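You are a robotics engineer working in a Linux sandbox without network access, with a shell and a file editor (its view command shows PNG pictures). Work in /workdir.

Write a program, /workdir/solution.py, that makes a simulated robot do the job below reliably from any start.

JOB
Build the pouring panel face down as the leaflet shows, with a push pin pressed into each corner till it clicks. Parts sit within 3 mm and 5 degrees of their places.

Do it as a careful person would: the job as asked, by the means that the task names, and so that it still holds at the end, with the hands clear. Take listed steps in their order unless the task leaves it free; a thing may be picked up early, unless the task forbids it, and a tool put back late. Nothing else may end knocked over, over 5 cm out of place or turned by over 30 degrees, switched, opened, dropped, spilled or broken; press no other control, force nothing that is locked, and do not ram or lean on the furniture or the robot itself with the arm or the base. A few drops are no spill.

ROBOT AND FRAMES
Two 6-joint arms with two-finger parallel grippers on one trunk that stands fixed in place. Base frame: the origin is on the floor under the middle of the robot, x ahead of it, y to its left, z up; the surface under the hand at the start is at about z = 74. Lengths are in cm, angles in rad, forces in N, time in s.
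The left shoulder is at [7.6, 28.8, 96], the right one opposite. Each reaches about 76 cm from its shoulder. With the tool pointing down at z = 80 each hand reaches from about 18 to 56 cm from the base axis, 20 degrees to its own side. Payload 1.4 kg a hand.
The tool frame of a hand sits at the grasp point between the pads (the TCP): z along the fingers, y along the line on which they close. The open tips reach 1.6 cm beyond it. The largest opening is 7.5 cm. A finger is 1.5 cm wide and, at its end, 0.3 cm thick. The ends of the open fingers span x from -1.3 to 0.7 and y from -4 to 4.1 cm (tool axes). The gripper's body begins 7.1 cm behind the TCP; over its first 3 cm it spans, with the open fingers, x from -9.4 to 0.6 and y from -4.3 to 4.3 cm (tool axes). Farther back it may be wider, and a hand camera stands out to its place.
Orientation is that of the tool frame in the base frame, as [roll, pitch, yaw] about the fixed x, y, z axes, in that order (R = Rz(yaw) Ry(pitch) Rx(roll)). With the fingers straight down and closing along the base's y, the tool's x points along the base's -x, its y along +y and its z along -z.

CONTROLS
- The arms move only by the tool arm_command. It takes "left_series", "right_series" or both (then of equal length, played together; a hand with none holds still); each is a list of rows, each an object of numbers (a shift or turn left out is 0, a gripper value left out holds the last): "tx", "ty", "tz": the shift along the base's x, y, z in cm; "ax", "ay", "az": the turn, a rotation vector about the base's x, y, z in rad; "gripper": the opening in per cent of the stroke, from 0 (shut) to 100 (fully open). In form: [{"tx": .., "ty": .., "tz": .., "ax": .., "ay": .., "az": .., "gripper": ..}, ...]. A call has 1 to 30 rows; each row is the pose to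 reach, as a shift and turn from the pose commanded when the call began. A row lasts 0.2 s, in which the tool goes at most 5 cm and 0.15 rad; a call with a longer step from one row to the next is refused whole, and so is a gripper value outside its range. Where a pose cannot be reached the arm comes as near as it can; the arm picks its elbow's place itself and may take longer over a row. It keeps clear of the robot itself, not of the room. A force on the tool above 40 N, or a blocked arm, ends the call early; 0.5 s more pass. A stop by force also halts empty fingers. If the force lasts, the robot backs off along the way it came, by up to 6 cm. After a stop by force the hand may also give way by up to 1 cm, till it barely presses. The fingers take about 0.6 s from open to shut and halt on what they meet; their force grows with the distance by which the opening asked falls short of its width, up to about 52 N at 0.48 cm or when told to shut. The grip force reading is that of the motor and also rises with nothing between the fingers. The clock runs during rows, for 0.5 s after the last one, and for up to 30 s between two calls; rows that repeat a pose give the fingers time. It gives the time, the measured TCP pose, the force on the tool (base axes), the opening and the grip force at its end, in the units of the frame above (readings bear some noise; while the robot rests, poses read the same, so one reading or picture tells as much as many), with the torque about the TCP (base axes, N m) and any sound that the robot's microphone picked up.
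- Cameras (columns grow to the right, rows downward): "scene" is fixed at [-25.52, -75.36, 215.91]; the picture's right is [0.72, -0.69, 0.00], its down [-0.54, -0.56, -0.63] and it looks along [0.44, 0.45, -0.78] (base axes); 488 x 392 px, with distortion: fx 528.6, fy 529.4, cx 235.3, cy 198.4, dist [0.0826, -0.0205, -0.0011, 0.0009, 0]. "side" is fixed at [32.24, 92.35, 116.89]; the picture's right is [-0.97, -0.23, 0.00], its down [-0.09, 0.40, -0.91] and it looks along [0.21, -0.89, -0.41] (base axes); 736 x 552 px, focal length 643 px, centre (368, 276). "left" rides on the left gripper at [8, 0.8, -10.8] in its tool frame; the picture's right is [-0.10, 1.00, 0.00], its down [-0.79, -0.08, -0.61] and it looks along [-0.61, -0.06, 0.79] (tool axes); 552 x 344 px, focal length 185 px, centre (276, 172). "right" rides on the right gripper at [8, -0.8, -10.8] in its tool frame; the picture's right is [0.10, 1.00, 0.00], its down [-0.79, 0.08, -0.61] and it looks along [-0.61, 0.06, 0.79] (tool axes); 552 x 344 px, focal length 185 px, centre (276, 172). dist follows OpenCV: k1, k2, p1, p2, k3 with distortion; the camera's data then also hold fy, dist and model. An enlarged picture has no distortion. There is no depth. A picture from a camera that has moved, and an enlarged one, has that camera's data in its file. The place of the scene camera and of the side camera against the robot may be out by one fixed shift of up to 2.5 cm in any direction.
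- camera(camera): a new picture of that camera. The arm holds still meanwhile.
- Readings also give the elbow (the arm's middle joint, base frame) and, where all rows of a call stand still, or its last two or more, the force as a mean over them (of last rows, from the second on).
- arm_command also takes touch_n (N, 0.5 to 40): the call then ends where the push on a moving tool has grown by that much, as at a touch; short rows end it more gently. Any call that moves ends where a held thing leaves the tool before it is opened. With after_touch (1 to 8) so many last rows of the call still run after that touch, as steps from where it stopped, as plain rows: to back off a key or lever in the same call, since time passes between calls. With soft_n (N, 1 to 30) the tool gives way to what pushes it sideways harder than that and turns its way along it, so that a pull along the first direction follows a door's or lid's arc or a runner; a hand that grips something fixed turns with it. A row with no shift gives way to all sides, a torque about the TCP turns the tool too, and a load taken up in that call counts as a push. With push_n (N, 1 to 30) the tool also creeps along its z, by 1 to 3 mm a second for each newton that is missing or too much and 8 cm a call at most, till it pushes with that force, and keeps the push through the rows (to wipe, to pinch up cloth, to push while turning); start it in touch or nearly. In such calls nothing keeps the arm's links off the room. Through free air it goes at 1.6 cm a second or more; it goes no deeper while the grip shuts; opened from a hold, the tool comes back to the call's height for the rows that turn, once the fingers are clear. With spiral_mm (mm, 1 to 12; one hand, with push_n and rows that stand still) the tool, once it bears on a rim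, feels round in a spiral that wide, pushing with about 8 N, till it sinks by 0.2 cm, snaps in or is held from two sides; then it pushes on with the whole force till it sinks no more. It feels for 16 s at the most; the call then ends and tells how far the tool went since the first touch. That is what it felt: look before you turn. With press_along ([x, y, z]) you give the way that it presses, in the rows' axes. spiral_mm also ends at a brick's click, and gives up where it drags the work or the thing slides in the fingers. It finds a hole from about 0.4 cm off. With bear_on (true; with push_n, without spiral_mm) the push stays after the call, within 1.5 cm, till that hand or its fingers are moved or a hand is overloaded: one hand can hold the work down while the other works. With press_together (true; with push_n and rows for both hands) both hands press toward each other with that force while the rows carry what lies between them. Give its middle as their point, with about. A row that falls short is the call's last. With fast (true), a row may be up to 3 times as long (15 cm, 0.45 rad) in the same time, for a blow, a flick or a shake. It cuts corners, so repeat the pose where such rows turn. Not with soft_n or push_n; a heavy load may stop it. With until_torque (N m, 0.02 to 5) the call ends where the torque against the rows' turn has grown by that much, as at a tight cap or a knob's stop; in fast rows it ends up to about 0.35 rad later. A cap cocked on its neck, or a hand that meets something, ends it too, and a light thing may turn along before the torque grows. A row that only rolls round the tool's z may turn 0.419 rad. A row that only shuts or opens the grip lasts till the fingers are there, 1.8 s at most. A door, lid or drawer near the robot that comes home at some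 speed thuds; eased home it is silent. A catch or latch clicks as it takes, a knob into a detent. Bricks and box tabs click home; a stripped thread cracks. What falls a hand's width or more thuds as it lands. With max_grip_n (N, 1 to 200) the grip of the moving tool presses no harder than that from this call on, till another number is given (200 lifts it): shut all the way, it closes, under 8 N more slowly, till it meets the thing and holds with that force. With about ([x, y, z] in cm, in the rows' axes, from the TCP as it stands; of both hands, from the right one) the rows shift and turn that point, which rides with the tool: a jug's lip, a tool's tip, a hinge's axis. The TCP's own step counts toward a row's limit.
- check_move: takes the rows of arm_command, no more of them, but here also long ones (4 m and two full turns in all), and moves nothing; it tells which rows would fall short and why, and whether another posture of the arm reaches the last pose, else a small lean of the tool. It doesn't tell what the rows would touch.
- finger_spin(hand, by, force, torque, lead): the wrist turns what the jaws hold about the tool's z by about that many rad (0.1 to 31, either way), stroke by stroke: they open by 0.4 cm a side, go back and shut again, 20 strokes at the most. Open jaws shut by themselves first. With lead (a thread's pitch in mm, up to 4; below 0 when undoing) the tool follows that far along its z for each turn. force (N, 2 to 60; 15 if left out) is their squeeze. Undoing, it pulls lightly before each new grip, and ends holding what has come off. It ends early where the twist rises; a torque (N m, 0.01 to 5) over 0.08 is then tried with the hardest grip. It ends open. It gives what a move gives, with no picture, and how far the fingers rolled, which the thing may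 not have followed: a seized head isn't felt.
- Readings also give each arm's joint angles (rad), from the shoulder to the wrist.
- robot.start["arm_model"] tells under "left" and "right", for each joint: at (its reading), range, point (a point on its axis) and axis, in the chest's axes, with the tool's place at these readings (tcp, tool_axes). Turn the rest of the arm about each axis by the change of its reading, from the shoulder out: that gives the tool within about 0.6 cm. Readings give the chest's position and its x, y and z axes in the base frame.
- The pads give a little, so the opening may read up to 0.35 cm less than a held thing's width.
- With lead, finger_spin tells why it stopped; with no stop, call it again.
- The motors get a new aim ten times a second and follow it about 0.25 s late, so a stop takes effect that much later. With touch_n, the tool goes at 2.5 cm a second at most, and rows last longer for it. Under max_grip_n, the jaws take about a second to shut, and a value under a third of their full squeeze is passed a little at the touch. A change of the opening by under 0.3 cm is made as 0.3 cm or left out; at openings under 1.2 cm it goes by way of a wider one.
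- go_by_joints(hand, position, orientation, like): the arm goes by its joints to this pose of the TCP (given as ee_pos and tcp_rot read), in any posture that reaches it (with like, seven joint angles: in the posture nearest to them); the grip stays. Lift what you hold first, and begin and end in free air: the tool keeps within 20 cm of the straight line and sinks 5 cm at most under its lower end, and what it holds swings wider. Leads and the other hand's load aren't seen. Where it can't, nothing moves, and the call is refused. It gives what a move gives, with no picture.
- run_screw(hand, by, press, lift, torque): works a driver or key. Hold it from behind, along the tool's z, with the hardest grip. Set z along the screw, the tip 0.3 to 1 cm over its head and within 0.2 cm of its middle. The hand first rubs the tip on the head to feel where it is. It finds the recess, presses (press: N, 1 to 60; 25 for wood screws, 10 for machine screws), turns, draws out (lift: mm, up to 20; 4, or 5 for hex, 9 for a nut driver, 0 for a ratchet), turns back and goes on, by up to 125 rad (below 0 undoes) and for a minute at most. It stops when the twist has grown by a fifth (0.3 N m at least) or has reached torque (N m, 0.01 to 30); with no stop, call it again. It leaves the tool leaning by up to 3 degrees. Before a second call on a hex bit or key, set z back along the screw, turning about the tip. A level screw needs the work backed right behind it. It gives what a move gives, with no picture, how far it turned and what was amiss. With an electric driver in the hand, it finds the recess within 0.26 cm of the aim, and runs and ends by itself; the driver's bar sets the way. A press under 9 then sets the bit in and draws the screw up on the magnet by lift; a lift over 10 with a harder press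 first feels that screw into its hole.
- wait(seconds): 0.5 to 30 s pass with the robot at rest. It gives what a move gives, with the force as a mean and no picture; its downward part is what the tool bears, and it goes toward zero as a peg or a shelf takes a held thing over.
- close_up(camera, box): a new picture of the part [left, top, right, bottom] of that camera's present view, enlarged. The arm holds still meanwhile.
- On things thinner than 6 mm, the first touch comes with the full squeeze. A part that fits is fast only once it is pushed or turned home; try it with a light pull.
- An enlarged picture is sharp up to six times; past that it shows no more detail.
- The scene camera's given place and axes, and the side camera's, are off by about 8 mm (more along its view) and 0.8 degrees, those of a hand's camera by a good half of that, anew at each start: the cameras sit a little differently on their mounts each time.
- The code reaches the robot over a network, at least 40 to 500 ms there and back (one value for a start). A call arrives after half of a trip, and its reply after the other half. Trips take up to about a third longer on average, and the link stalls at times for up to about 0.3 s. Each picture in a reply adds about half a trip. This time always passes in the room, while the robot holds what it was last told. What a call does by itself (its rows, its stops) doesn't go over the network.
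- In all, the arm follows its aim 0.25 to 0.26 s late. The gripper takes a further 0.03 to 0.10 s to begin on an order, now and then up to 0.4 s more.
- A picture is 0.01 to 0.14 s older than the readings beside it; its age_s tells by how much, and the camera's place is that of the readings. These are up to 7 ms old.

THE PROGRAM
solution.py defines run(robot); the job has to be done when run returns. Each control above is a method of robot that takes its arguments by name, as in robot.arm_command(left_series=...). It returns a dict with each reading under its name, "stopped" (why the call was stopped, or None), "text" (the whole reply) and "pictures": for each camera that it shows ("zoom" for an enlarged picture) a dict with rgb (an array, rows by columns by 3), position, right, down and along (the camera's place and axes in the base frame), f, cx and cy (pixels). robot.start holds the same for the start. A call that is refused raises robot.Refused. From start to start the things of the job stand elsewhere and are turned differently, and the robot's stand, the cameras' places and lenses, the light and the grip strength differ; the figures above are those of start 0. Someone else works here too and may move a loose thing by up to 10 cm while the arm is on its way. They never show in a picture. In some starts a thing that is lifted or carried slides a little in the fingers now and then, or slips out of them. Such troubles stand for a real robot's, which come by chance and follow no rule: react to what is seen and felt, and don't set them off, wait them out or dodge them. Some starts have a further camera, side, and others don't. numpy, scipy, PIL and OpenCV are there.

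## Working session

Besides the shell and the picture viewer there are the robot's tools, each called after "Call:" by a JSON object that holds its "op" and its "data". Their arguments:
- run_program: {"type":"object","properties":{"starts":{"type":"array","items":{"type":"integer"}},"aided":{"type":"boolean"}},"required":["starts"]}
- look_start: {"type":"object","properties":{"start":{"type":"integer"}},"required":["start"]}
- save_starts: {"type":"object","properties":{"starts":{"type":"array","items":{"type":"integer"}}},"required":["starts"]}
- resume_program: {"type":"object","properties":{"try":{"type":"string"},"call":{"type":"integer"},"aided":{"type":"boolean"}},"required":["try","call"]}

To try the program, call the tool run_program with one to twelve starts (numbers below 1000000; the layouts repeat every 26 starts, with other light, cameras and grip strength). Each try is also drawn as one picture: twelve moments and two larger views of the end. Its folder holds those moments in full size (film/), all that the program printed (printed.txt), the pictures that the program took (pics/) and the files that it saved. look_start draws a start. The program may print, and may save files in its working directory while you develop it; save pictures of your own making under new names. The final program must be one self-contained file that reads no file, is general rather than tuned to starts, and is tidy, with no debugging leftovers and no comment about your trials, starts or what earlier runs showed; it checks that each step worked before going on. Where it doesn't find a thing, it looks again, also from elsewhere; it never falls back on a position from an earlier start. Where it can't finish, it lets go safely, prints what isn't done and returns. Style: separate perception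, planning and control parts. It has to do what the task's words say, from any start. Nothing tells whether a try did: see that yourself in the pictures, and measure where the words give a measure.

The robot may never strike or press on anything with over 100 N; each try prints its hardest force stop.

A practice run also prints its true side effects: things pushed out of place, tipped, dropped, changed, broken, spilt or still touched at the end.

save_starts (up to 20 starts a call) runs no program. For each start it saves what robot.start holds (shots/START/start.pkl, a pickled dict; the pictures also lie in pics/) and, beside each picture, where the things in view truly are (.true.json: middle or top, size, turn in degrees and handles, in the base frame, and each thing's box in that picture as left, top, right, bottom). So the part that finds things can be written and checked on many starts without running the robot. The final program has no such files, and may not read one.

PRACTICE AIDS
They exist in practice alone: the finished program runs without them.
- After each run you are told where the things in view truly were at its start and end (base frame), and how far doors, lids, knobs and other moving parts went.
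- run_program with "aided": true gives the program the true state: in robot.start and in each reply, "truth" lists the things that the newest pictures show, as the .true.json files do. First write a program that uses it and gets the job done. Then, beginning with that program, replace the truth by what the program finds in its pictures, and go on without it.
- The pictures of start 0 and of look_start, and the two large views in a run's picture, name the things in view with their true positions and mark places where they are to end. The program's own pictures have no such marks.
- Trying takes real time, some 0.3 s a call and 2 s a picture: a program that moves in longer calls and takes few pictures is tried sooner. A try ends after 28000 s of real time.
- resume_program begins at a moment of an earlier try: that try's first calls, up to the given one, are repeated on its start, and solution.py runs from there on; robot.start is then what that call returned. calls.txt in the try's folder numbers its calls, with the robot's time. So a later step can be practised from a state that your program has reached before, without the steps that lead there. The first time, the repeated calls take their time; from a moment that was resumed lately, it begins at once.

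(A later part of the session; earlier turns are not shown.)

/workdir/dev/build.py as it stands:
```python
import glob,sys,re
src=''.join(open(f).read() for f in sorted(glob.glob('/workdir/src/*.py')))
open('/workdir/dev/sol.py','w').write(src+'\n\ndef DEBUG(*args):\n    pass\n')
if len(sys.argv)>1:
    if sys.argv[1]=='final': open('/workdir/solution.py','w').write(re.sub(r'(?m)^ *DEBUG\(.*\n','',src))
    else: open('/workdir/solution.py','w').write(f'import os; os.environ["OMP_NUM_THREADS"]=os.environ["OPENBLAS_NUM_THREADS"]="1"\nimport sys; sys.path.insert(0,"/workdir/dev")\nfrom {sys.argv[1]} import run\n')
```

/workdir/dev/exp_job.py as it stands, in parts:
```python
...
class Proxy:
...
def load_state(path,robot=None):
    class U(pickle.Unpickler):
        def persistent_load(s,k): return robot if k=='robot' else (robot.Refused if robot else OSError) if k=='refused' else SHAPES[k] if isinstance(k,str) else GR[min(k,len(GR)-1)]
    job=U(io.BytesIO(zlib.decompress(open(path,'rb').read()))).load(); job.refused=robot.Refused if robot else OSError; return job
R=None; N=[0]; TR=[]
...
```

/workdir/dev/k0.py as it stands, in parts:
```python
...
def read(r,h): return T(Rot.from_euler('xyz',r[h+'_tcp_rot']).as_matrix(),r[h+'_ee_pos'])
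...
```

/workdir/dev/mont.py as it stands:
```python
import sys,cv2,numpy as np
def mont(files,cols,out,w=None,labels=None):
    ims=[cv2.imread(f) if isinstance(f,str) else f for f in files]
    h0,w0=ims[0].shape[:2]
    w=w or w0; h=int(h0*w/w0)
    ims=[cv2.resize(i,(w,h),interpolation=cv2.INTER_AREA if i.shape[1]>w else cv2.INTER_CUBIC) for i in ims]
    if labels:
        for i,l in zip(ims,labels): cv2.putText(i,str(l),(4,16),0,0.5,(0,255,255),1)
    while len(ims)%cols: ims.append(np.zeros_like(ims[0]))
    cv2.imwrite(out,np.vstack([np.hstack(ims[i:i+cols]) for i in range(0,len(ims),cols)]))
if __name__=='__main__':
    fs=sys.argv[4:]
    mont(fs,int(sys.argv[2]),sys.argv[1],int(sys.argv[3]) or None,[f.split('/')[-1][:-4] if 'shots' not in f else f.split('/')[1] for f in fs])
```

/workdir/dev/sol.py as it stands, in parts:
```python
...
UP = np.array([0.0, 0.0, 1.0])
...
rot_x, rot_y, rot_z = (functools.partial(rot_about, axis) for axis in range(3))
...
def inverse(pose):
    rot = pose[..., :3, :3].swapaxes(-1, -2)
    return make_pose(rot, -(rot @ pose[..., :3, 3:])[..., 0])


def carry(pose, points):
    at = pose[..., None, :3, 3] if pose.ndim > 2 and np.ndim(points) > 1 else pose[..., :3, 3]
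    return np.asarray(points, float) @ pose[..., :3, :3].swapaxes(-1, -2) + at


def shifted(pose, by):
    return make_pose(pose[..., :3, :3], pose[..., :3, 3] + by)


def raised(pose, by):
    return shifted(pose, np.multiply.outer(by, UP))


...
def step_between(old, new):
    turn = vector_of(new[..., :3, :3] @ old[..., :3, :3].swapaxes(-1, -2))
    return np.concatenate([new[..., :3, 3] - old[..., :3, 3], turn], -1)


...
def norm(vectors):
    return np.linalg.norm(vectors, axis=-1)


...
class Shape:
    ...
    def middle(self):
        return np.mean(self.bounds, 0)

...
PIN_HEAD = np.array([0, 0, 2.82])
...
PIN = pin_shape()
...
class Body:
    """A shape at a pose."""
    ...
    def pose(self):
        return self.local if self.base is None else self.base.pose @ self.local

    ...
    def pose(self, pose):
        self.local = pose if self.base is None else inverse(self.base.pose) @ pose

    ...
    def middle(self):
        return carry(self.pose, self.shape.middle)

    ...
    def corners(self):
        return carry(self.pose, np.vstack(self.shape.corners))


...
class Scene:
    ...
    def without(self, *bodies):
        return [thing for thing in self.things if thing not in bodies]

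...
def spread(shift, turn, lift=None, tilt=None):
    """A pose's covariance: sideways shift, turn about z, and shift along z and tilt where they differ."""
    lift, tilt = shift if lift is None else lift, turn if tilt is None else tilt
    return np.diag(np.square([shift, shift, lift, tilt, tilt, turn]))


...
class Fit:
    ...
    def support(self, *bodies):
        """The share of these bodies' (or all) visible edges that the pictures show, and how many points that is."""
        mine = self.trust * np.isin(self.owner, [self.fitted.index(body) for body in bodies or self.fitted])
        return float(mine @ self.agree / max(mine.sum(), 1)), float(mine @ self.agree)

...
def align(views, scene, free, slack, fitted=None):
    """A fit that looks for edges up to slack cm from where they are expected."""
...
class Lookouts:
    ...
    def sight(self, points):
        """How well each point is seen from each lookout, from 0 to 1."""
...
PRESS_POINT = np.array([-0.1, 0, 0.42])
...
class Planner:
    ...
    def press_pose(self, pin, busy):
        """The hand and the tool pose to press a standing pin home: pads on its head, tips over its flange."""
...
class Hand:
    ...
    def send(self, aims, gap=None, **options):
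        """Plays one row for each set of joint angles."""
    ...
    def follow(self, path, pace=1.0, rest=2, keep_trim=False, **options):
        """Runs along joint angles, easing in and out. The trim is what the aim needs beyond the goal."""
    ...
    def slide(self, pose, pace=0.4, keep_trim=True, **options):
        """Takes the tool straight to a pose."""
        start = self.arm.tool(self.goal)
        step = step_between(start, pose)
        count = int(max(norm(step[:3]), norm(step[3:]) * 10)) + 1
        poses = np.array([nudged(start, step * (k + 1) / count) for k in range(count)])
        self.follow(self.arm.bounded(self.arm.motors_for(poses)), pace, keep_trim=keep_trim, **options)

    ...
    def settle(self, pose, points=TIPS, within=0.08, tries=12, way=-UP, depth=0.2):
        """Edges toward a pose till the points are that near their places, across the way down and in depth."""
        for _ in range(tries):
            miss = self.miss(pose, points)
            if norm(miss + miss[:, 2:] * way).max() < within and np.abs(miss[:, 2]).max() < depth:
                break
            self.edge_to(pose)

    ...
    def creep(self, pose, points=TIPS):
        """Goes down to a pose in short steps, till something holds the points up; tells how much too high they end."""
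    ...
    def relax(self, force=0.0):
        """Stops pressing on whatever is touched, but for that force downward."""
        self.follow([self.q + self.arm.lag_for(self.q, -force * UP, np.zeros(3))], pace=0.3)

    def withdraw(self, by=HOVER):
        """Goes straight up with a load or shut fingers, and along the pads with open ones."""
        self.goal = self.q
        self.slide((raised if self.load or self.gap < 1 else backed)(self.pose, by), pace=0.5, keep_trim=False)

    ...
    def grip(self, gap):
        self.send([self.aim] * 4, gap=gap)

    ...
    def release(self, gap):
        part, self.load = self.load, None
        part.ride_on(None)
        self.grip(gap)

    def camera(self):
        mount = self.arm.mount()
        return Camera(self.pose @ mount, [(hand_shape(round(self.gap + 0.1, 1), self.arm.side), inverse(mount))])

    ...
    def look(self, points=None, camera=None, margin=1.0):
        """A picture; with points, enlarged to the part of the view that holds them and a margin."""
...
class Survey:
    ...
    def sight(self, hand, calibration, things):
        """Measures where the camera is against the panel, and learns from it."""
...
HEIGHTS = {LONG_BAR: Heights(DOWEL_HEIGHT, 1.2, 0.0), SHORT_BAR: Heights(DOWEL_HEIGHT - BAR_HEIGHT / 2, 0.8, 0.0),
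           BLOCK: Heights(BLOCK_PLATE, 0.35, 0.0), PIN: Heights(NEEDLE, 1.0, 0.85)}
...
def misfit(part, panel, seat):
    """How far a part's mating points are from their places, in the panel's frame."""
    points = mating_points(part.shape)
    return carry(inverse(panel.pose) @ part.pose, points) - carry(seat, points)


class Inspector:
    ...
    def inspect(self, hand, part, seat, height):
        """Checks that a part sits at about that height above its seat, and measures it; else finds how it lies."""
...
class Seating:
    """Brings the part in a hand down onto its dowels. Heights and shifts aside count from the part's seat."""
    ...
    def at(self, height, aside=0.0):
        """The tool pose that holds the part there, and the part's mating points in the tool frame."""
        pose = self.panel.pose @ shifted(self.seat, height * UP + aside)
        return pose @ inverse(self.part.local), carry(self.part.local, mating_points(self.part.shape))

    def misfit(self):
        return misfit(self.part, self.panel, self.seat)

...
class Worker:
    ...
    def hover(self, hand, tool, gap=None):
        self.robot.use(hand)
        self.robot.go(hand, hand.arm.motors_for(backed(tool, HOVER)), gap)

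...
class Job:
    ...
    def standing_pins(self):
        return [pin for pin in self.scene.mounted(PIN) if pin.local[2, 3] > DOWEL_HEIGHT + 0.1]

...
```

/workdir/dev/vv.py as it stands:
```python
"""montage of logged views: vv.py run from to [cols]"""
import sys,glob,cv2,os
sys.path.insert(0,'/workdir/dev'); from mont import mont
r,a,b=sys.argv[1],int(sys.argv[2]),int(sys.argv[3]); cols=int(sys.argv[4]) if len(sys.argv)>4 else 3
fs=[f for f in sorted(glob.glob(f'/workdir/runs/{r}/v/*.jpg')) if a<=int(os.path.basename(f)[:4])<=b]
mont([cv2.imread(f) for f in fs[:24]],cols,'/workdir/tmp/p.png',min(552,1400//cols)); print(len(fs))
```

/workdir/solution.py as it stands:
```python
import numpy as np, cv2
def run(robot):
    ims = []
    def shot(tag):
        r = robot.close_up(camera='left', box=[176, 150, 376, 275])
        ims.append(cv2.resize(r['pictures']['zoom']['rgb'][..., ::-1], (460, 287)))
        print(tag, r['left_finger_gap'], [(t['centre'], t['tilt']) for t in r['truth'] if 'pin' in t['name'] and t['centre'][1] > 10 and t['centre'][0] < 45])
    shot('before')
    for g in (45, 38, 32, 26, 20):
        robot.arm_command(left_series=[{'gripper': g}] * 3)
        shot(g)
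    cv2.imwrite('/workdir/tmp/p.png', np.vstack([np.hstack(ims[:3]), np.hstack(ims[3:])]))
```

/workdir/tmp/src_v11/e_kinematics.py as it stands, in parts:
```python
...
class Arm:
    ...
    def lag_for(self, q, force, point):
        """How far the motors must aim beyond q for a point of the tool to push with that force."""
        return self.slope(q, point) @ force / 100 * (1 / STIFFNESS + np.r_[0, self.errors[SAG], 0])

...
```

Call:
{"op": "resume_program", "data": {"try": "054_start208", "call": 985, "aided": true}}

```text
start 208: the program crashed; ended at 1491 s after 1 calls; force stops 0; side effects: none; picture: runs/055_start208/film.png
truly, at the start (base frame, cm): long bar middle [48.2, 25.6, 75.0], turned -2.0 degrees; short bar middle [46.8, -15.7, 75.0], turned -10.0 degrees; long bar middle [31.2, 22.4, 75.0], turned -84.0 degrees; short bar middle [42.4, -22.8, 75.0], turned 173.0 degrees; corner block middle [40.2, 48.9, 74.9], turned -85.0 degrees; corner block middle [48.1, 35.8, 74.9], turned 115.0 degrees; corner block middle [40.4, -34.1, 74.9], turned 173.0 degrees; corner block middle [63.6, -6.9, 74.9], turned -136.0 degrees; blue push pin middle [80.3, -24.5, 75.2], turned 36.0 degrees; blue push pin middle [49.7, -37.0, 75.2], turned -102.0 degrees; blue push pin middle [62.1, -37.1, 75.2], turned -127.0 degrees; blue push pin middle [50.1, -29.1, 75.2], turned -92.0 degrees; birch panel middle [47.0, 7.0, 75.9], turned -90.0 degrees
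truly, at the end (base frame, cm): long bar middle [56.2, 7.0, 75.9], turned -90.0 degrees; short bar middle [47.2, -4.6, 75.9], turned 0.0 degrees; long bar middle [38.2, 6.9, 75.9], turned 91.0 degrees; short bar middle [47.0, 18.5, 75.9], turned -180.0 degrees; corner block middle [54.5, 17.0, 76.4], turned 0.0 degrees; corner block middle [39.7, 16.8, 76.4], turned 91.0 degrees; corner block middle [39.9, -3.0, 76.4], turned -180.0 degrees; corner block middle [54.7, -2.9, 76.4], turned -90.0 degrees; blue push pin middle [56.0, 18.5, 78.4], turned 161.0 degrees; blue push pin middle [56.3, -4.5, 78.4], turned -176.0 degrees; blue push pin middle [57.9, -37.6, 75.2], turned -129.0 degrees; blue push pin middle [38.1, 18.3, 79.3], turned -149.0 degrees; birch panel middle [47.2, 7.0, 75.9], turned -89.0 degrees; panel leaflet middle [81.8, 17.1, 87.3], turned -99.0 degrees
Traceback (most recent call last):
  File "solution.py", line 8, in run
    shot('before')
    ~~~~^^^^^^^^^^
  File "solution.py", line 7, in shot
    print(tag, r['left_finger_gap'], [(t['centre'], t['tilt']) for t in r['truth'] if 'pin' in t['name'] and t['centre'][1] > 10 and t['centre'][0] < 45])
               ~^^^^^^^^^^^^^^^^^^^
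KeyError: 'left_finger_gap'
```

View /workdir/tmp/p.png

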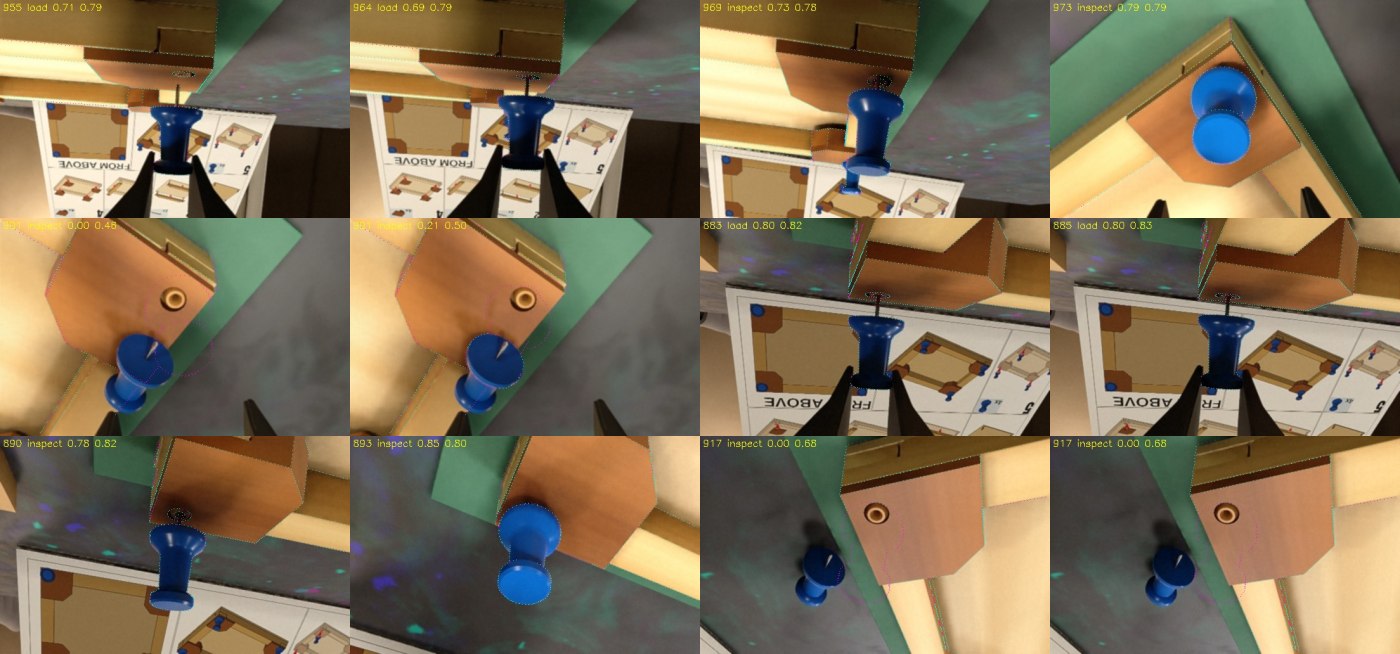

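```bash
cd /workdir; sed -i "s/r\['left_finger_gap'\], //" solution.py
```

```text
(no output)
```

Call:
{"op": "resume_program", "data": {"try": "054_start208", "call": 985, "aided": true}}

```text
start 208: the program ran to its end; ended at 1500 s after 11 calls; force stops 0; side effects: pp pin3 is still touched; picture: runs/056_start208/film.png
truly, at the start (base frame, cm): long bar middle [48.2, 25.6, 75.0], turned -2.0 degrees; short bar middle [46.8, -15.7, 75.0], turned -10.0 degrees; long bar middle [31.2, 22.4, 75.0], turned -84.0 degrees; short bar middle [42.4, -22.8, 75.0], turned 173.0 degrees; corner block middle [40.2, 48.9, 74.9], turned -85.0 degrees; corner block middle [48.1, 35.8, 74.9], turned 115.0 degrees; corner block middle [40.4, -34.1, 74.9], turned 173.0 degrees; corner block middle [63.6, -6.9, 74.9], turned -136.0 degrees; blue push pin middle [80.3, -24.5, 75.2], turned 36.0 degrees; blue push pin middle [49.7, -37.0, 75.2], turned -102.0 degrees; blue push pin middle [62.1, -37.1, 75.2], turned -127.0 degrees; blue push pin middle [50.1, -29.1, 75.2], turned -92.0 degrees; birch panel middle [47.0, 7.0, 75.9], turned -90.0 degrees
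truly, at the end (base frame, cm): long bar middle [56.2, 7.0, 75.9], turned -90.0 degrees; short bar middle [47.2, -4.6, 75.9], turned 0.0 degrees; long bar middle [38.2, 6.9, 75.9], turned 91.0 degrees; short bar middle [47.0, 18.5, 75.9], turned -180.0 degrees; corner block middle [54.5, 17.0, 76.4], turned 0.0 degrees; corner block middle [39.7, 16.8, 76.4], turned 91.0 degrees; corner block middle [39.9, -3.0, 76.4], turned -180.0 degrees; corner block middle [54.7, -2.9, 76.4], turned -90.0 degrees; blue push pin middle [56.0, 18.5, 78.4], turned 161.0 degrees; blue push pin middle [56.3, -4.5, 78.4], turned -176.0 degrees; blue push pin middle [57.9, -37.6, 75.2], turned -129.0 degrees; blue push pin middle [38.8, 18.0, 79.0], turned -147.0 degrees; birch panel middle [47.2, 7.0, 75.9], turned -89.0 degrees; panel leaflet middle [81.8, 17.1, 87.3], turned -99.0 degrees
before [([38.1, 18.3, 79.3], 2)]
45 [([38.1, 18.3, 79.3], 2)]
38 [([38.1, 18.3, 79.3], 2)]
32 [([38.1, 18.4, 79.3], 2)]
26 [([38.8, 18.0, 79.0], 22)]
20 [([38.8, 18.0, 79.0], 22)]
```

View /workdir/tmp/p.png

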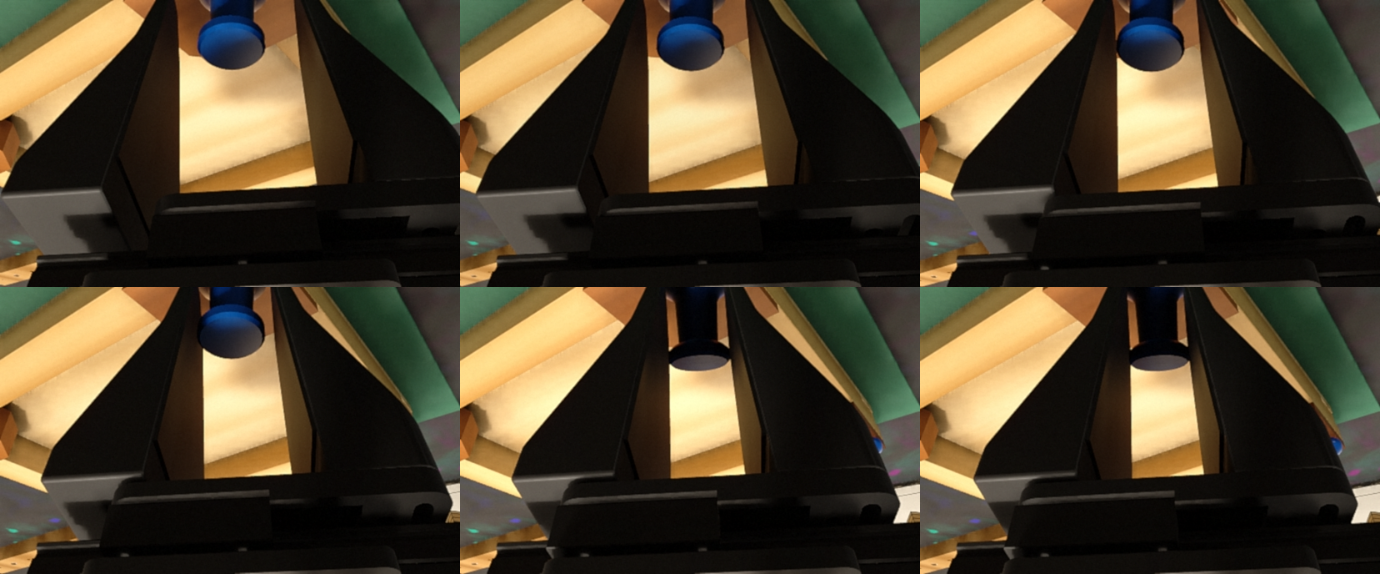

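```bash
cd /workdir; cat > dev/exp_pin.py <<'E'
"""trials on a standing pin, from a checkpoint at the start of a press step"""
import exp_job as E
from xp import *
def truth(pin):
    r=E.R.r.camera(camera='left'); r=[t for t in r['truth'] if 'pin' in t['name'] and norm(np.array(t['centre'][:2])-pin.middle[:2])<5]
    return [(t['centre'],t['tilt']) for t in r]
def run(robot):
    E.R=R=E.Proxy(robot); path=open('/workdir/dev/resume.txt').read().strip(); job=E.load_state(path,R); R.n=int(path.split('/')[-1][:-4])
    w=job.worker; pin=job.standing_pins()[0]; hand,tool=job.planner.press_pose(pin,job.robot.out[-1])
    panel,rest=job.scene.panel,HEIGHTS[PIN].rest; seat=raised(pin.local,-rest); grasp=inverse(pin.pose)@tool
    w.hover(hand,tool,4.0); w.inspector.inspect(hand,pin,seat,rest)
    home=panel.pose@seat@grasp
    hand.slide(raised(home,rest+2.8)); hand.settle(raised(home,rest+2.8),within=0.2,depth=0.4); hand.creep(raised(home,rest))
    hand.settle(raised(home,rest),np.array([PRESS_POINT]))
    def head():
        p=Body(PIN,pin.pose); view=hand.look(p.corners(),margin=1.5)
        fit=align([view],job.scene.without(pin)+[p],{p:spread(0.3,0.03,0.1,0.03)},1.0,[p])
        return carry(inverse(hand.pose)@p.pose,PIN_HEAD).round(2),round(fit.support(p)[0],2)
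    print('model head',carry(inverse(hand.pose)@pin.pose,PIN_HEAD).round(2),'seen',head(),truth(pin))
    y0=head()[0][1]
    for off in eval(open('/workdir/dev/offs.txt').read()):
        hand.settle(shifted(raised(home,rest),(y0-off)*home[:3,1]),np.array([PRESS_POINT]),within=0.05)
        h=head(); hand.grip(0); g=hand.gap; t=truth(pin); hand.grip(4.0); t2=truth(pin)
        print(off,h,g,t,t2)
        if not t2 or t2[0][1]>12: break
E
echo "[0,0.15,-0.15,0.3,-0.3,0.45,-0.45,0.6,-0.6]" > dev/offs.txt; echo /workdir/runs/054_start208/st/969.pkl > dev/resume.txt; python3 dev/build.py exp_pin
```

```text
(no output)
```

Call:
{"op": "resume_program", "data": {"try": "054_start208", "call": 969, "aided": true}}

```text
start 208: the program ran to its end; ended at 1620 s after 144 calls; force stops 0; side effects: none; picture: runs/057_start208/film.png
truly, at the start (base frame, cm): long bar middle [48.2, 25.6, 75.0], turned -2.0 degrees; short bar middle [46.8, -15.7, 75.0], turned -10.0 degrees; long bar middle [31.2, 22.4, 75.0], turned -84.0 degrees; short bar middle [42.4, -22.8, 75.0], turned 173.0 degrees; corner block middle [40.2, 48.9, 74.9], turned -85.0 degrees; corner block middle [48.1, 35.8, 74.9], turned 115.0 degrees; corner block middle [40.4, -34.1, 74.9], turned 173.0 degrees; corner block middle [63.6, -6.9, 74.9], turned -136.0 degrees; blue push pin middle [80.3, -24.5, 75.2], turned 36.0 degrees; blue push pin middle [49.7, -37.0, 75.2], turned -102.0 degrees; blue push pin middle [62.1, -37.1, 75.2], turned -127.0 degrees; blue push pin middle [50.1, -29.1, 75.2], turned -92.0 degrees; birch panel middle [47.0, 7.0, 75.9], turned -90.0 degrees
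truly, at the end (base frame, cm): long bar middle [56.2, 7.0, 75.9], turned -90.0 degrees; short bar middle [47.2, -4.5, 75.9], turned 0.0 degrees; long bar middle [38.2, 7.0, 75.9], turned 90.0 degrees; short bar middle [47.1, 18.5, 75.9], turned -180.0 degrees; corner block middle [54.5, 17.0, 76.4], turned 0.0 degrees; corner block middle [39.8, 16.9, 76.4], turned 90.0 degrees; corner block middle [39.9, -3.0, 76.4], turned -180.0 degrees; corner block middle [54.6, -2.9, 76.4], turned -90.0 degrees; blue push pin middle [56.1, 18.5, 78.4], turned 160.0 degrees; blue push pin middle [56.2, -4.5, 78.4], turned -176.0 degrees; blue push pin middle [57.9, -37.6, 75.2], turned -129.0 degrees; blue push pin middle [38.2, 18.5, 78.9], turned -161.0 degrees; birch panel middle [47.2, 7.0, 75.9], turned -90.0 degrees; panel leaflet middle [81.8, 17.1, 87.3], turned -99.0 degrees
model head [-0.3   0.02 -0.48] seen (array([-0.36, -0.11, -0.53]), 0.47) [([38.1, 18.3, 79.3], 2)]
0 (array([-0.31,  0.02, -0.55]), 0.48) 1.8 [([38.3, 18.3, 79.1], 4)] [([38.3, 18.3, 79.1], 4)]
0.15 (array([-0.64,  0.24, -0.39]), 0.41) 1.8 [([38.3, 18.2, 79.0], 5)] [([38.3, 18.2, 79.0], 5)]
-0.15 (array([-0.53, -0.27, -0.2 ]), 0.4) 1.8 [([38.3, 18.4, 79.0], 4)] [([38.3, 18.4, 79.0], 4)]
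0.3 (array([-0.51,  0.54, -0.33]), 0.54) 1.83 [([38.1, 18.2, 79.0], 6)] [([38.1, 18.2, 79.0], 5)]
-0.3 (array([-0.57, -0.6 , -0.32]), 0.43) 1.8 [([38.2, 18.4, 79.0], 2)] [([38.2, 18.4, 79.0], 2)]
0.45 (array([-0.38,  0.76, -0.44]), 0.49) 1.8 [([38.0, 18.3, 78.9], 5)] [([38.0, 18.3, 78.9], 4)]
-0.45 (array([-0.12, -0.62, -0.23]), 0.58) 1.83 [([38.2, 18.6, 78.9], 6)] [([38.2, 18.5, 78.9], 4)]
0.6 (array([-0.22,  1.03, -0.3 ]), 0.46) 1.86 [([37.9, 18.1, 78.9], 7)] [([38.0, 18.2, 79.0], 4)]
-0.6 (array([-0.4 , -0.89, -0.44]), 0.35) 1.8 [([38.3, 18.5, 78.9], 2)] [([38.2, 18.5, 78.9], 1)]
```

```bash
cd /workdir; grep -n "def lag_for" -A14 src/e_kinematics.py; grep -n "def steepest" -A12 src/e_kinematics.py; cat > dev/exp_pin2.py <<'E'
"""how hard a push sinks a pin that is still held as it was set"""
import exp_job as E
from xp import *
def truth(hand,pin):
    r=E.R.r.camera(camera=hand.name); r=[t for t in r['truth'] if 'pin' in t['name'] and norm(np.array(t['centre'][:2])-pin.middle[:2])<5]
    return [(t['centre'],t['tilt']) for t in r]
po=Seating.plunge_on
def plunge_on(s):
    ok=po(s); hand=s.hand
    print(ok,s.misfit().round(2),truth(hand,s.part))
    for f in (3,5,7,9,12):
        hand.follow([hand.q+hand.arm.lag_for(hand.q,-f*UP,s.at(0)[1][0])],pace=0.3,rest=3); k=s.misfit().round(2); s.sight()
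        print(f,hand.reply[hand.name+'_force'],k,s.misfit().round(2),truth(hand,s.part))
    hand.relax(2.0); hand.release(3.5); print(truth(hand,s.part))
    raise KeyboardInterrupt
Seating.plunge_on=plunge_on
run=E.run
E
echo /workdir/runs/054_start217/st/855.pkl > dev/resume.txt; python3 dev/build.py exp_pin2
```

```text
111:    def lag_for(self, q, force, point):
112-        """How far the motors must aim beyond q for a point of the tool to push with that force."""
113-        return self.slope(q, point) @ force / 100 * (1 / STIFFNESS + np.r_[0, self.errors[SAG], 0])
114-
115-    def steepest(self, pose, points):
116-        """The turn of one joint alone that takes the points 1 cm lower most steeply, and the way that they go."""
117-        slopes = np.array([self.slope(self.motors_for(pose), point) for point in points])
118-        mean = slopes.mean(0)
119-        joint = np.argmax(np.abs(mean[:, 2]) / (norm(mean) + norm(np.ptp(slopes, axis=0)) + 3))
120-        return -np.eye(6)[joint] / mean[joint, 2], -mean[joint] / mean[joint, 2]
121-
122-
123-class Calibration:
124-    """Learns an arm's errors from how its camera saw the panel; with anchored, the panel's place is known."""
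125-
115:    def steepest(self, pose, points):
116-        """The turn of one joint alone that takes the points 1 cm lower most steeply, and the way that they go."""
117-        slopes = np.array([self.slope(self.motors_for(pose), point) for point in points])
118-        mean = slopes.mean(0)
119-        joint = np.argmax(np.abs(mean[:, 2]) / (norm(mean) + norm(np.ptp(slopes, axis=0)) + 3))
120-        return -np.eye(6)[joint] / mean[joint, 2], -mean[joint] / mean[joint, 2]
121-
122-
123-class Calibration:
124-    """Learns an arm's errors from how its camera saw the panel; with anchored, the panel's place is known."""
125-
126-    SIGHTING_DOUBT = spread(0.06, 0.002)
127-
```

Call:
{"op": "resume_program", "data": {"try": "054_start217", "call": 855, "aided": true}}

```text
start 217: the program ran to its end; ended at 1299 s after 76 calls; force stops 0; side effects: none; picture: runs/058_start217/film.png
truly, at the start (base frame, cm): long bar middle [57.8, 28.4, 75.0], turned 14.0 degrees; short bar middle [45.1, -12.1, 75.0], turned -1.0 degrees; long bar middle [33.0, 39.9, 75.0], turned -95.0 degrees; short bar middle [45.6, -22.4, 75.0], turned 5.0 degrees; corner block middle [57.0, 41.5, 74.9], turned 160.0 degrees; corner block middle [44.0, 40.2, 74.9], turned 158.0 degrees; corner block middle [42.8, -31.0, 74.9], turned 75.0 degrees; corner block middle [34.0, -40.9, 74.9], turned 101.0 degrees; blue push pin middle [30.9, -13.4, 75.2], turned -169.0 degrees; blue push pin middle [76.8, -21.1, 75.2], turned -26.0 degrees; blue push pin middle [66.9, -2.5, 75.2], turned -8.0 degrees; blue push pin middle [68.7, -25.7, 75.2], turned -101.0 degrees; birch panel middle [47.0, 7.0, 75.9], turned -90.0 degrees
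truly, at the end (base frame, cm): long bar middle [56.2, 7.2, 75.9], turned -89.0 degrees; short bar middle [47.5, -4.5, 75.9], turned 1.0 degrees; long bar middle [38.3, 7.0, 75.9], turned 91.0 degrees; short bar middle [47.1, 18.6, 75.9], turned 1.0 degrees; corner block middle [39.7, 16.9, 76.4], turned 92.0 degrees; corner block middle [54.5, 17.0, 76.4], turned 0.0 degrees; corner block middle [54.8, -2.8, 76.4], turned -89.0 degrees; corner block middle [40.0, -3.0, 76.4], turned -179.0 degrees; blue push pin middle [56.4, -4.4, 78.8], turned -74.0 degrees; blue push pin middle [70.5, -19.0, 75.2], turned -17.0 degrees; blue push pin middle [56.0, 18.7, 78.4], turned -176.0 degrees; blue push pin middle [48.9, -27.4, 75.2], turned -155.0 degrees; birch panel middle [47.3, 7.0, 75.9], turned -89.0 degrees; panel leaflet middle [83.5, 5.2, 87.3], turned -93.0 degrees
True [[0.11 0.08 0.93]] [([56.2, -4.4, 79.3], 1)]
3 [-0.2, -0.6, 2.9] [[0.04 0.11 0.87]] [[0.08 0.07 0.91]] [([56.2, -4.5, 79.3], 1)]
5 [2.1, 0.5, 4.4] [[-0.01  0.09  0.84]] [[0.07 0.07 0.91]] [([56.1, -4.5, 79.2], 1)]
7 [2.0, 1.1, 6.0] [[-0.01  0.06  0.82]] [[0.08 0.07 0.89]] [([56.1, -4.5, 79.2], 1)]
True [[-0.02  0.13  0.86]] [([56.4, -4.4, 79.2], 2)]
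3 [0.3, 0.2, 3.7] [[-0.01  0.07  0.84]] [[-0.01  0.14  0.86]] [([56.4, -4.4, 79.2], 2)]
5 [-1.8, 0.3, 5.4] [[-0.02  0.05  0.58]] [[-0.02  0.17  0.68]] [([56.4, -4.4, 79.0], 2)]
7 [3.3, 0.4, 7.2] [[-0.02  0.09  0.53]] [[-0.03  0.17  0.63]] [([56.4, -4.4, 79.0], 2)]
9 [-0.2, -0.3, 9.0] [[-0.02  0.12  0.51]] [[-0.03  0.18  0.55]] [([56.4, -4.4, 78.9], 1)]
12 [-2.1, 0.7, 12.8] [[-0.09  0.08  0.36]] [[-0.03  0.18  0.48]] [([56.4, -4.4, 78.8], 1)]
[([56.4, -4.4, 78.8], 1)]
LEFT {'push pin': 3} real 74 troubles ['887:the right arm was stopped: stopp']
```

```bash
cd /workdir; cut -c1-200 runs/058_start217/log.txt | grep -v " load " | head -50;  python3 dev/vv.py 058_start217 875 925 4
```

```text
 855 mount push pin right cost 0.1 from [ 31. -13.  80.] to [57. -5. 77.] relay False q [ 0.54  0.79  1.79 -0.41  1.86  0.19]
 858   seen [[0.35, 0.49, 6.45]]
 862   seen [[-0.18, 0.08, 1.98]]
 872   entry [[-0.06, -0.0, 1.39]] joint 1 way [-0.3  -0.18 -1.  ] aside [ 0. -0.  0.]
 877   plunged [[0.09, 0.0, 0.97]]
 879   down [[0.11, -0.01, 0.92]]
 880   seen [[0.11, 0.08, 0.93]]
 882   seen [[0.08, 0.07, 0.91]]
 884   seen [[0.07, 0.07, 0.91]]
 886   seen [[0.08, 0.07, 0.89]]
 887    ! None | stopped in row 7 (right hand): the arm was blocked; the commanded pose is now the measured one
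 887 TROUBLE the right arm was stopped: stopped in row 7 (right hand): the arm was blocked; the commanded pose is now the measured one
 889 mount push pin right cost 0.1 from [56. -5. 83.] to [57. -5. 77.] relay False q [ 0.24  1.12  1.01  0.68  0.55 -1.15]
 892   seen [[-0.56, 0.01, 6.15]]
 895   seen [[-0.09, -0.01, 2.05]]
 901   entry [[0.03, -0.06, 1.45]] joint 1 way [-0.34 -0.08 -1.  ] aside [ 0. -0.  0.]
 906   plunged [[-0.0, -0.06, 1.11]]
 907   down [[-0.03, 0.17, 0.82]]
 908   seen [[-0.02, 0.13, 0.86]]
 910   seen [[-0.01, 0.14, 0.86]]
 912   seen [[-0.02, 0.17, 0.68]]
 914   seen [[-0.03, 0.17, 0.63]]
 916   seen [[-0.03, 0.18, 0.55]]
 918   seen [[-0.03, 0.18, 0.48]]
12
```

View /workdir/tmp/p.png

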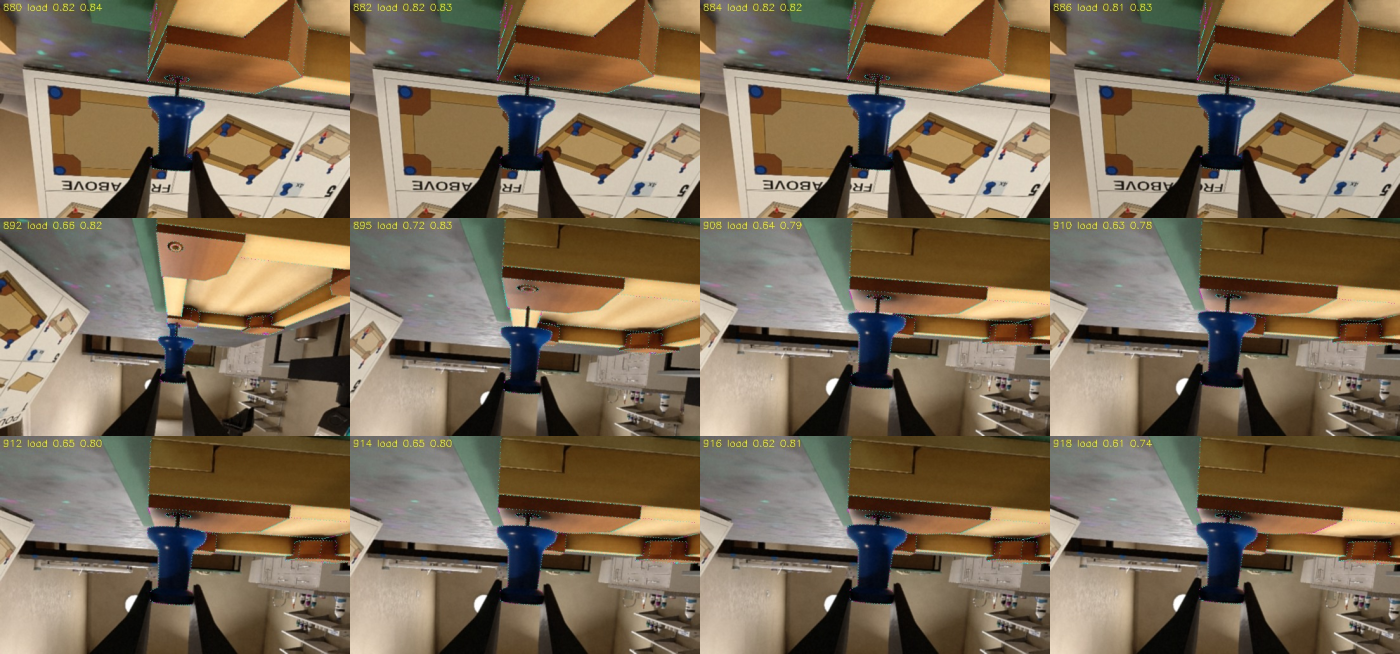

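```bash
cd /workdir; cat > dev/exp_pin2.py <<'E'
"""plain and rocking pushes on a pin that is still held as it was set"""
import exp_job as E
from xp import *
po=Seating.plunge_on
def plunge_on(s):
    hand=s.hand
    for trial in range(10):
        ok=po(s); z0=s.misfit()[0]; p=s.at(0)[1][0]; q=hand.q; side=[0,2.5][trial%2]
        aims=[q+hand.arm.lag_for(q,-6*UP+side*(k>0)*rot_z(k*np.pi/2)[0]*(k<9),p) for k in range(10)]
        hand.follow(aims[:1],pace=0.3); hand.send(list(np.repeat(aims[1:],2,0))); s.sight(); z1=s.misfit()[0]
        print(ok,side,z0.round(2),z1.round(2),hand.reply[hand.name+'_force'],'tilt',(inverse(s.panel.pose)@s.part.pose)[:2,2].round(2),'slip',step_between(hand.gripped,s.part.local)[3:].round(2),np.abs(aims[0]-q).max().round(2))
        hand.relax(); hand.withdraw(2.5); s.sight()
    raise KeyboardInterrupt
Seating.plunge_on=plunge_on
run=E.run
E
python3 dev/build.py exp_pin2
```

```text
(no output)
```

Call:
{"op": "resume_program", "data": {"try": "054_start217", "call": 855}}

```text
start 217: the program ran to its end; ended at 1502 s after 228 calls; force stops 0; side effects: pp pin0 is still touched; picture: runs/059_start217/film.png
truly, at the start (base frame, cm): long bar middle [57.8, 28.4, 75.0], turned 14.0 degrees; short bar middle [45.1, -12.1, 75.0], turned -1.0 degrees; long bar middle [33.0, 39.9, 75.0], turned -95.0 degrees; short bar middle [45.6, -22.4, 75.0], turned 5.0 degrees; corner block middle [57.0, 41.5, 74.9], turned 160.0 degrees; corner block middle [44.0, 40.2, 74.9], turned 158.0 degrees; corner block middle [42.8, -31.0, 74.9], turned 75.0 degrees; corner block middle [34.0, -40.9, 74.9], turned 101.0 degrees; blue push pin middle [30.9, -13.4, 75.2], turned -169.0 degrees; blue push pin middle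 [76.8, -21.1, 75.2], turned -26.0 degrees; blue push pin middle [66.9, -2.5, 75.2], turned -8.0 degrees; blue push pin middle [68.7, -25.7, 75.2], turned -101.0 degrees; birch panel middle [47.0, 7.0, 75.9], turned -90.0 degrees
truly, at the end (base frame, cm): long bar middle [53.9, 4.6, 75.9], turned -98.0 degrees; short bar middle [43.5, -5.5, 75.9], turned -8.0 degrees; long bar middle [36.2, 7.1, 75.9], turned 82.0 degrees; short bar middle [46.7, 17.3, 75.9], turned -8.0 degrees; corner block middle [39.2, 16.7, 76.4], turned 83.0 degrees; corner block middle [53.8, 14.7, 76.4], turned -9.0 degrees; corner block middle [51.0, -5.0, 76.4], turned -99.0 degrees; corner block middle [36.4, -2.9, 76.4], turned 170.0 degrees; blue push pin middle [52.4, -6.6, 80.8], turned -164.0 degrees; blue push pin middle [70.5, -19.0, 75.2], turned -17.0 degrees; blue push pin middle [55.5, 16.0, 78.4], turned 175.0 degrees; blue push pin middle [48.9, -27.4, 75.2], turned -155.0 degrees; birch panel middle [45.1, 5.9, 75.9], turned -98.0 degrees; panel leaflet middle [83.5, 5.2, 87.3], turned -93.0 degrees
True 0 [0.12 0.08 0.92] [0.1  0.08 0.87] [1.0, -0.7, 5.3] tilt [-0.   -0.01] slip [-0.   -0.01  0.  ] 0.12
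True 2.5 [0.07 0.06 0.89] [0.03 0.05 0.82] [-0.6, -0.8, 4.4] tilt [0. 0.] slip [-0.   -0.01  0.01] 0.11
True 0 [0.05 0.04 0.88] [0.02 0.04 0.85] [1.1, 0.5, 4.9] tilt [-0. -0.] slip [-0.   -0.02  0.01] 0.11
True 2.5 [0.15 0.07 0.86] [0.11 0.07 0.79] [2.6, 1.4, 4.7] tilt [-0.01 -0.  ] slip [-0.01 -0.02  0.01] 0.11
True 0 [0.16 0.05 0.96] [0.14 0.05 0.89] [3.0, 0.7, 4.7] tilt [-0.01 -0.01] slip [-0.01 -0.04  0.01] 0.11
True 2.5 [0.11 0.04 0.89] [0.06 0.03 0.82] [2.4, 0.4, 4.5] tilt [-0.  0.] slip [-0.01 -0.04  0.01] 0.11
True 0 [0.08 0.04 0.93] [0.07 0.04 0.88] [2.0, 0.8, 5.1] tilt [-0.  0.] slip [-0.01 -0.06  0.01] 0.1
True 2.5 [0.07 0.04 0.89] [0.07 0.04 0.81] [1.3, 0.5, 6.3] tilt [0.01 0.01] slip [-0.01 -0.06  0.01] 0.1
True 0 [0.12 0.07 0.94] [0.11 0.07 0.88] [2.6, 1.1, 4.9] tilt [-0. -0.] slip [-0.01 -0.07  0.01] 0.1
True 2.5 [0.12 0.06 0.9 ] [0.11 0.06 0.82] [4.5, 0.6, 5.9] tilt [-0.01  0.  ] slip [-0.01 -0.07  0.01] 0.1
LEFT {'push pin': 3} real 276 troubles []
```

```bash
cd /workdir; echo "[-0.3]" > dev/offs.txt; echo /workdir/runs/054_start208/st/969.pkl > dev/resume.txt; python3 dev/build.py exp_pin
```

```text
(no output)
```

Call:
{"op": "resume_program", "data": {"try": "054_start208", "call": 969, "aided": true}}

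```text
start 208: the program ran to its end; ended at 1506 s after 33 calls; force stops 0; side effects: none; picture: runs/060_start208/film.png
truly, at the start (base frame, cm): long bar middle [48.2, 25.6, 75.0], turned -2.0 degrees; short bar middle [46.8, -15.7, 75.0], turned -10.0 degrees; long bar middle [31.2, 22.4, 75.0], turned -84.0 degrees; short bar middle [42.4, -22.8, 75.0], turned 173.0 degrees; corner block middle [40.2, 48.9, 74.9], turned -85.0 degrees; corner block middle [48.1, 35.8, 74.9], turned 115.0 degrees; corner block middle [40.4, -34.1, 74.9], turned 173.0 degrees; corner block middle [63.6, -6.9, 74.9], turned -136.0 degrees; blue push pin middle [80.3, -24.5, 75.2], turned 36.0 degrees; blue push pin middle [49.7, -37.0, 75.2], turned -102.0 degrees; blue push pin middle [62.1, -37.1, 75.2], turned -127.0 degrees; blue push pin middle [50.1, -29.1, 75.2], turned -92.0 degrees; birch panel middle [47.0, 7.0, 75.9], turned -90.0 degrees
truly, at the end (base frame, cm): long bar middle [56.5, 7.0, 75.9], turned -91.0 degrees; short bar middle [47.3, -4.3, 75.9], turned -1.0 degrees; long bar middle [38.6, 7.4, 75.9], turned 89.0 degrees; short bar middle [47.7, 18.8, 75.9], turned 179.0 degrees; corner block middle [55.1, 17.0, 76.4], turned -2.0 degrees; corner block middle [40.4, 17.3, 76.4], turned 89.0 degrees; corner block middle [40.0, -2.5, 76.4], turned 179.0 degrees; corner block middle [54.7, -2.9, 76.4], turned -91.0 degrees; blue push pin middle [56.7, 18.6, 78.4], turned 159.0 degrees; blue push pin middle [56.3, -4.4, 78.4], turned -177.0 degrees; blue push pin middle [57.9, -37.6, 75.2], turned -129.0 degrees; blue push pin middle [39.1, 18.9, 79.1], turned -140.0 degrees; birch panel middle [47.5, 7.2, 75.9], turned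 -91.0 degrees; panel leaflet middle [81.8, 17.1, 87.3], turned -99.0 degrees
model head [-0.28 -0.01 -0.6 ] seen (array([-0.4 , -0.13, -0.62]), 0.46) [([38.1, 18.3, 79.3], 2)]
-0.3 (array([-0.33, -0.37, -0.58]), 0.49) 1.8 [([38.6, 18.2, 79.1], 12)] [([39.1, 18.9, 79.1], 9)]
```

```bash
cd /workdir; echo "[0.35]" > dev/offs.txt
```

```text
(no output)
```

Call:
{"op": "resume_program", "data": {"try": "054_start208", "call": 969, "aided": true}}

```text
start 208: the program ran to its end; ended at 1499 s after 27 calls; force stops 0; side effects: none; picture: runs/061_start208/film.png
truly, at the start (base frame, cm): long bar middle [48.2, 25.6, 75.0], turned -2.0 degrees; short bar middle [46.8, -15.7, 75.0], turned -10.0 degrees; long bar middle [31.2, 22.4, 75.0], turned -84.0 degrees; short bar middle [42.4, -22.8, 75.0], turned 173.0 degrees; corner block middle [40.2, 48.9, 74.9], turned -85.0 degrees; corner block middle [48.1, 35.8, 74.9], turned 115.0 degrees; corner block middle [40.4, -34.1, 74.9], turned 173.0 degrees; corner block middle [63.6, -6.9, 74.9], turned -136.0 degrees; blue push pin middle [80.3, -24.5, 75.2], turned 36.0 degrees; blue push pin middle [49.7, -37.0, 75.2], turned -102.0 degrees; blue push pin middle [62.1, -37.1, 75.2], turned -127.0 degrees; blue push pin middle [50.1, -29.1, 75.2], turned -92.0 degrees; birch panel middle [47.0, 7.0, 75.9], turned -90.0 degrees
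truly, at the end (base frame, cm): long bar middle [56.2, 7.0, 75.9], turned -90.0 degrees; short bar middle [47.3, -4.6, 75.9], turned 0.0 degrees; long bar middle [38.2, 6.9, 75.9], turned 90.0 degrees; short bar middle [47.1, 18.5, 75.9], turned -180.0 degrees; corner block middle [54.5, 17.0, 76.4], turned 0.0 degrees; corner block middle [39.7, 16.8, 76.4], turned 91.0 degrees; corner block middle [39.9, -3.0, 76.4], turned -180.0 degrees; corner block middle [54.7, -2.9, 76.4], turned -90.0 degrees; blue push pin middle [56.1, 18.5, 78.4], turned 161.0 degrees; blue push pin middle [56.3, -4.5, 78.4], turned -176.0 degrees; blue push pin middle [57.9, -37.6, 75.2], turned -129.0 degrees; blue push pin middle [38.2, 18.3, 79.1], turned -161.0 degrees; birch panel middle [47.2, 6.9, 75.9], turned -89.0 degrees; panel leaflet middle [81.8, 17.1, 87.3], turned -99.0 degrees
model head [-0.31  0.02 -0.47] seen (array([-0.41, -0.1 , -0.47]), 0.45) [([38.1, 18.3, 79.3], 2)]
0.35 (array([-0.35,  0.31, -0.62]), 0.47) 1.8 [([38.2, 18.3, 79.1], 2)] [([38.2, 18.3, 79.1], 2)]
```

```bash
cd /workdir; ls; wc -l src/*.py; diff -rq src tmp/src_v11; cat dev/build.py
```

```text
dev
lay.py
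pics
runs
shots
solution.py
src
start0
tmp
   141 src/a_base.py
   411 src/b_shapes.py
   298 src/c_fit.py
   291 src/d_find.py
   162 src/e_kinematics.py
   537 src/f_plan.py
   201 src/g_control.py
   191 src/h_survey.py
   390 src/i_skills.py
   190 src/j_job.py
  2812 total
import glob,sys,re
src=''.join(open(f).read() for f in sorted(glob.glob('/workdir/src/*.py')))
open('/workdir/dev/sol.py','w').write(src+'\n\ndef DEBUG(*args):\n    pass\n')
if len(sys.argv)>1:
    if sys.argv[1]=='final': open('/workdir/solution.py','w').write(re.sub(r'(?m)^ *DEBUG\(.*\n','',src))
    else: open('/workdir/solution.py','w').write(f'import os; os.environ["OMP_NUM_THREADS"]=os.environ["OPENBLAS_NUM_THREADS"]="1"\nimport sys; sys.path.insert(0,"/workdir/dev")\nfrom {sys.argv[1]} import run\n')
```

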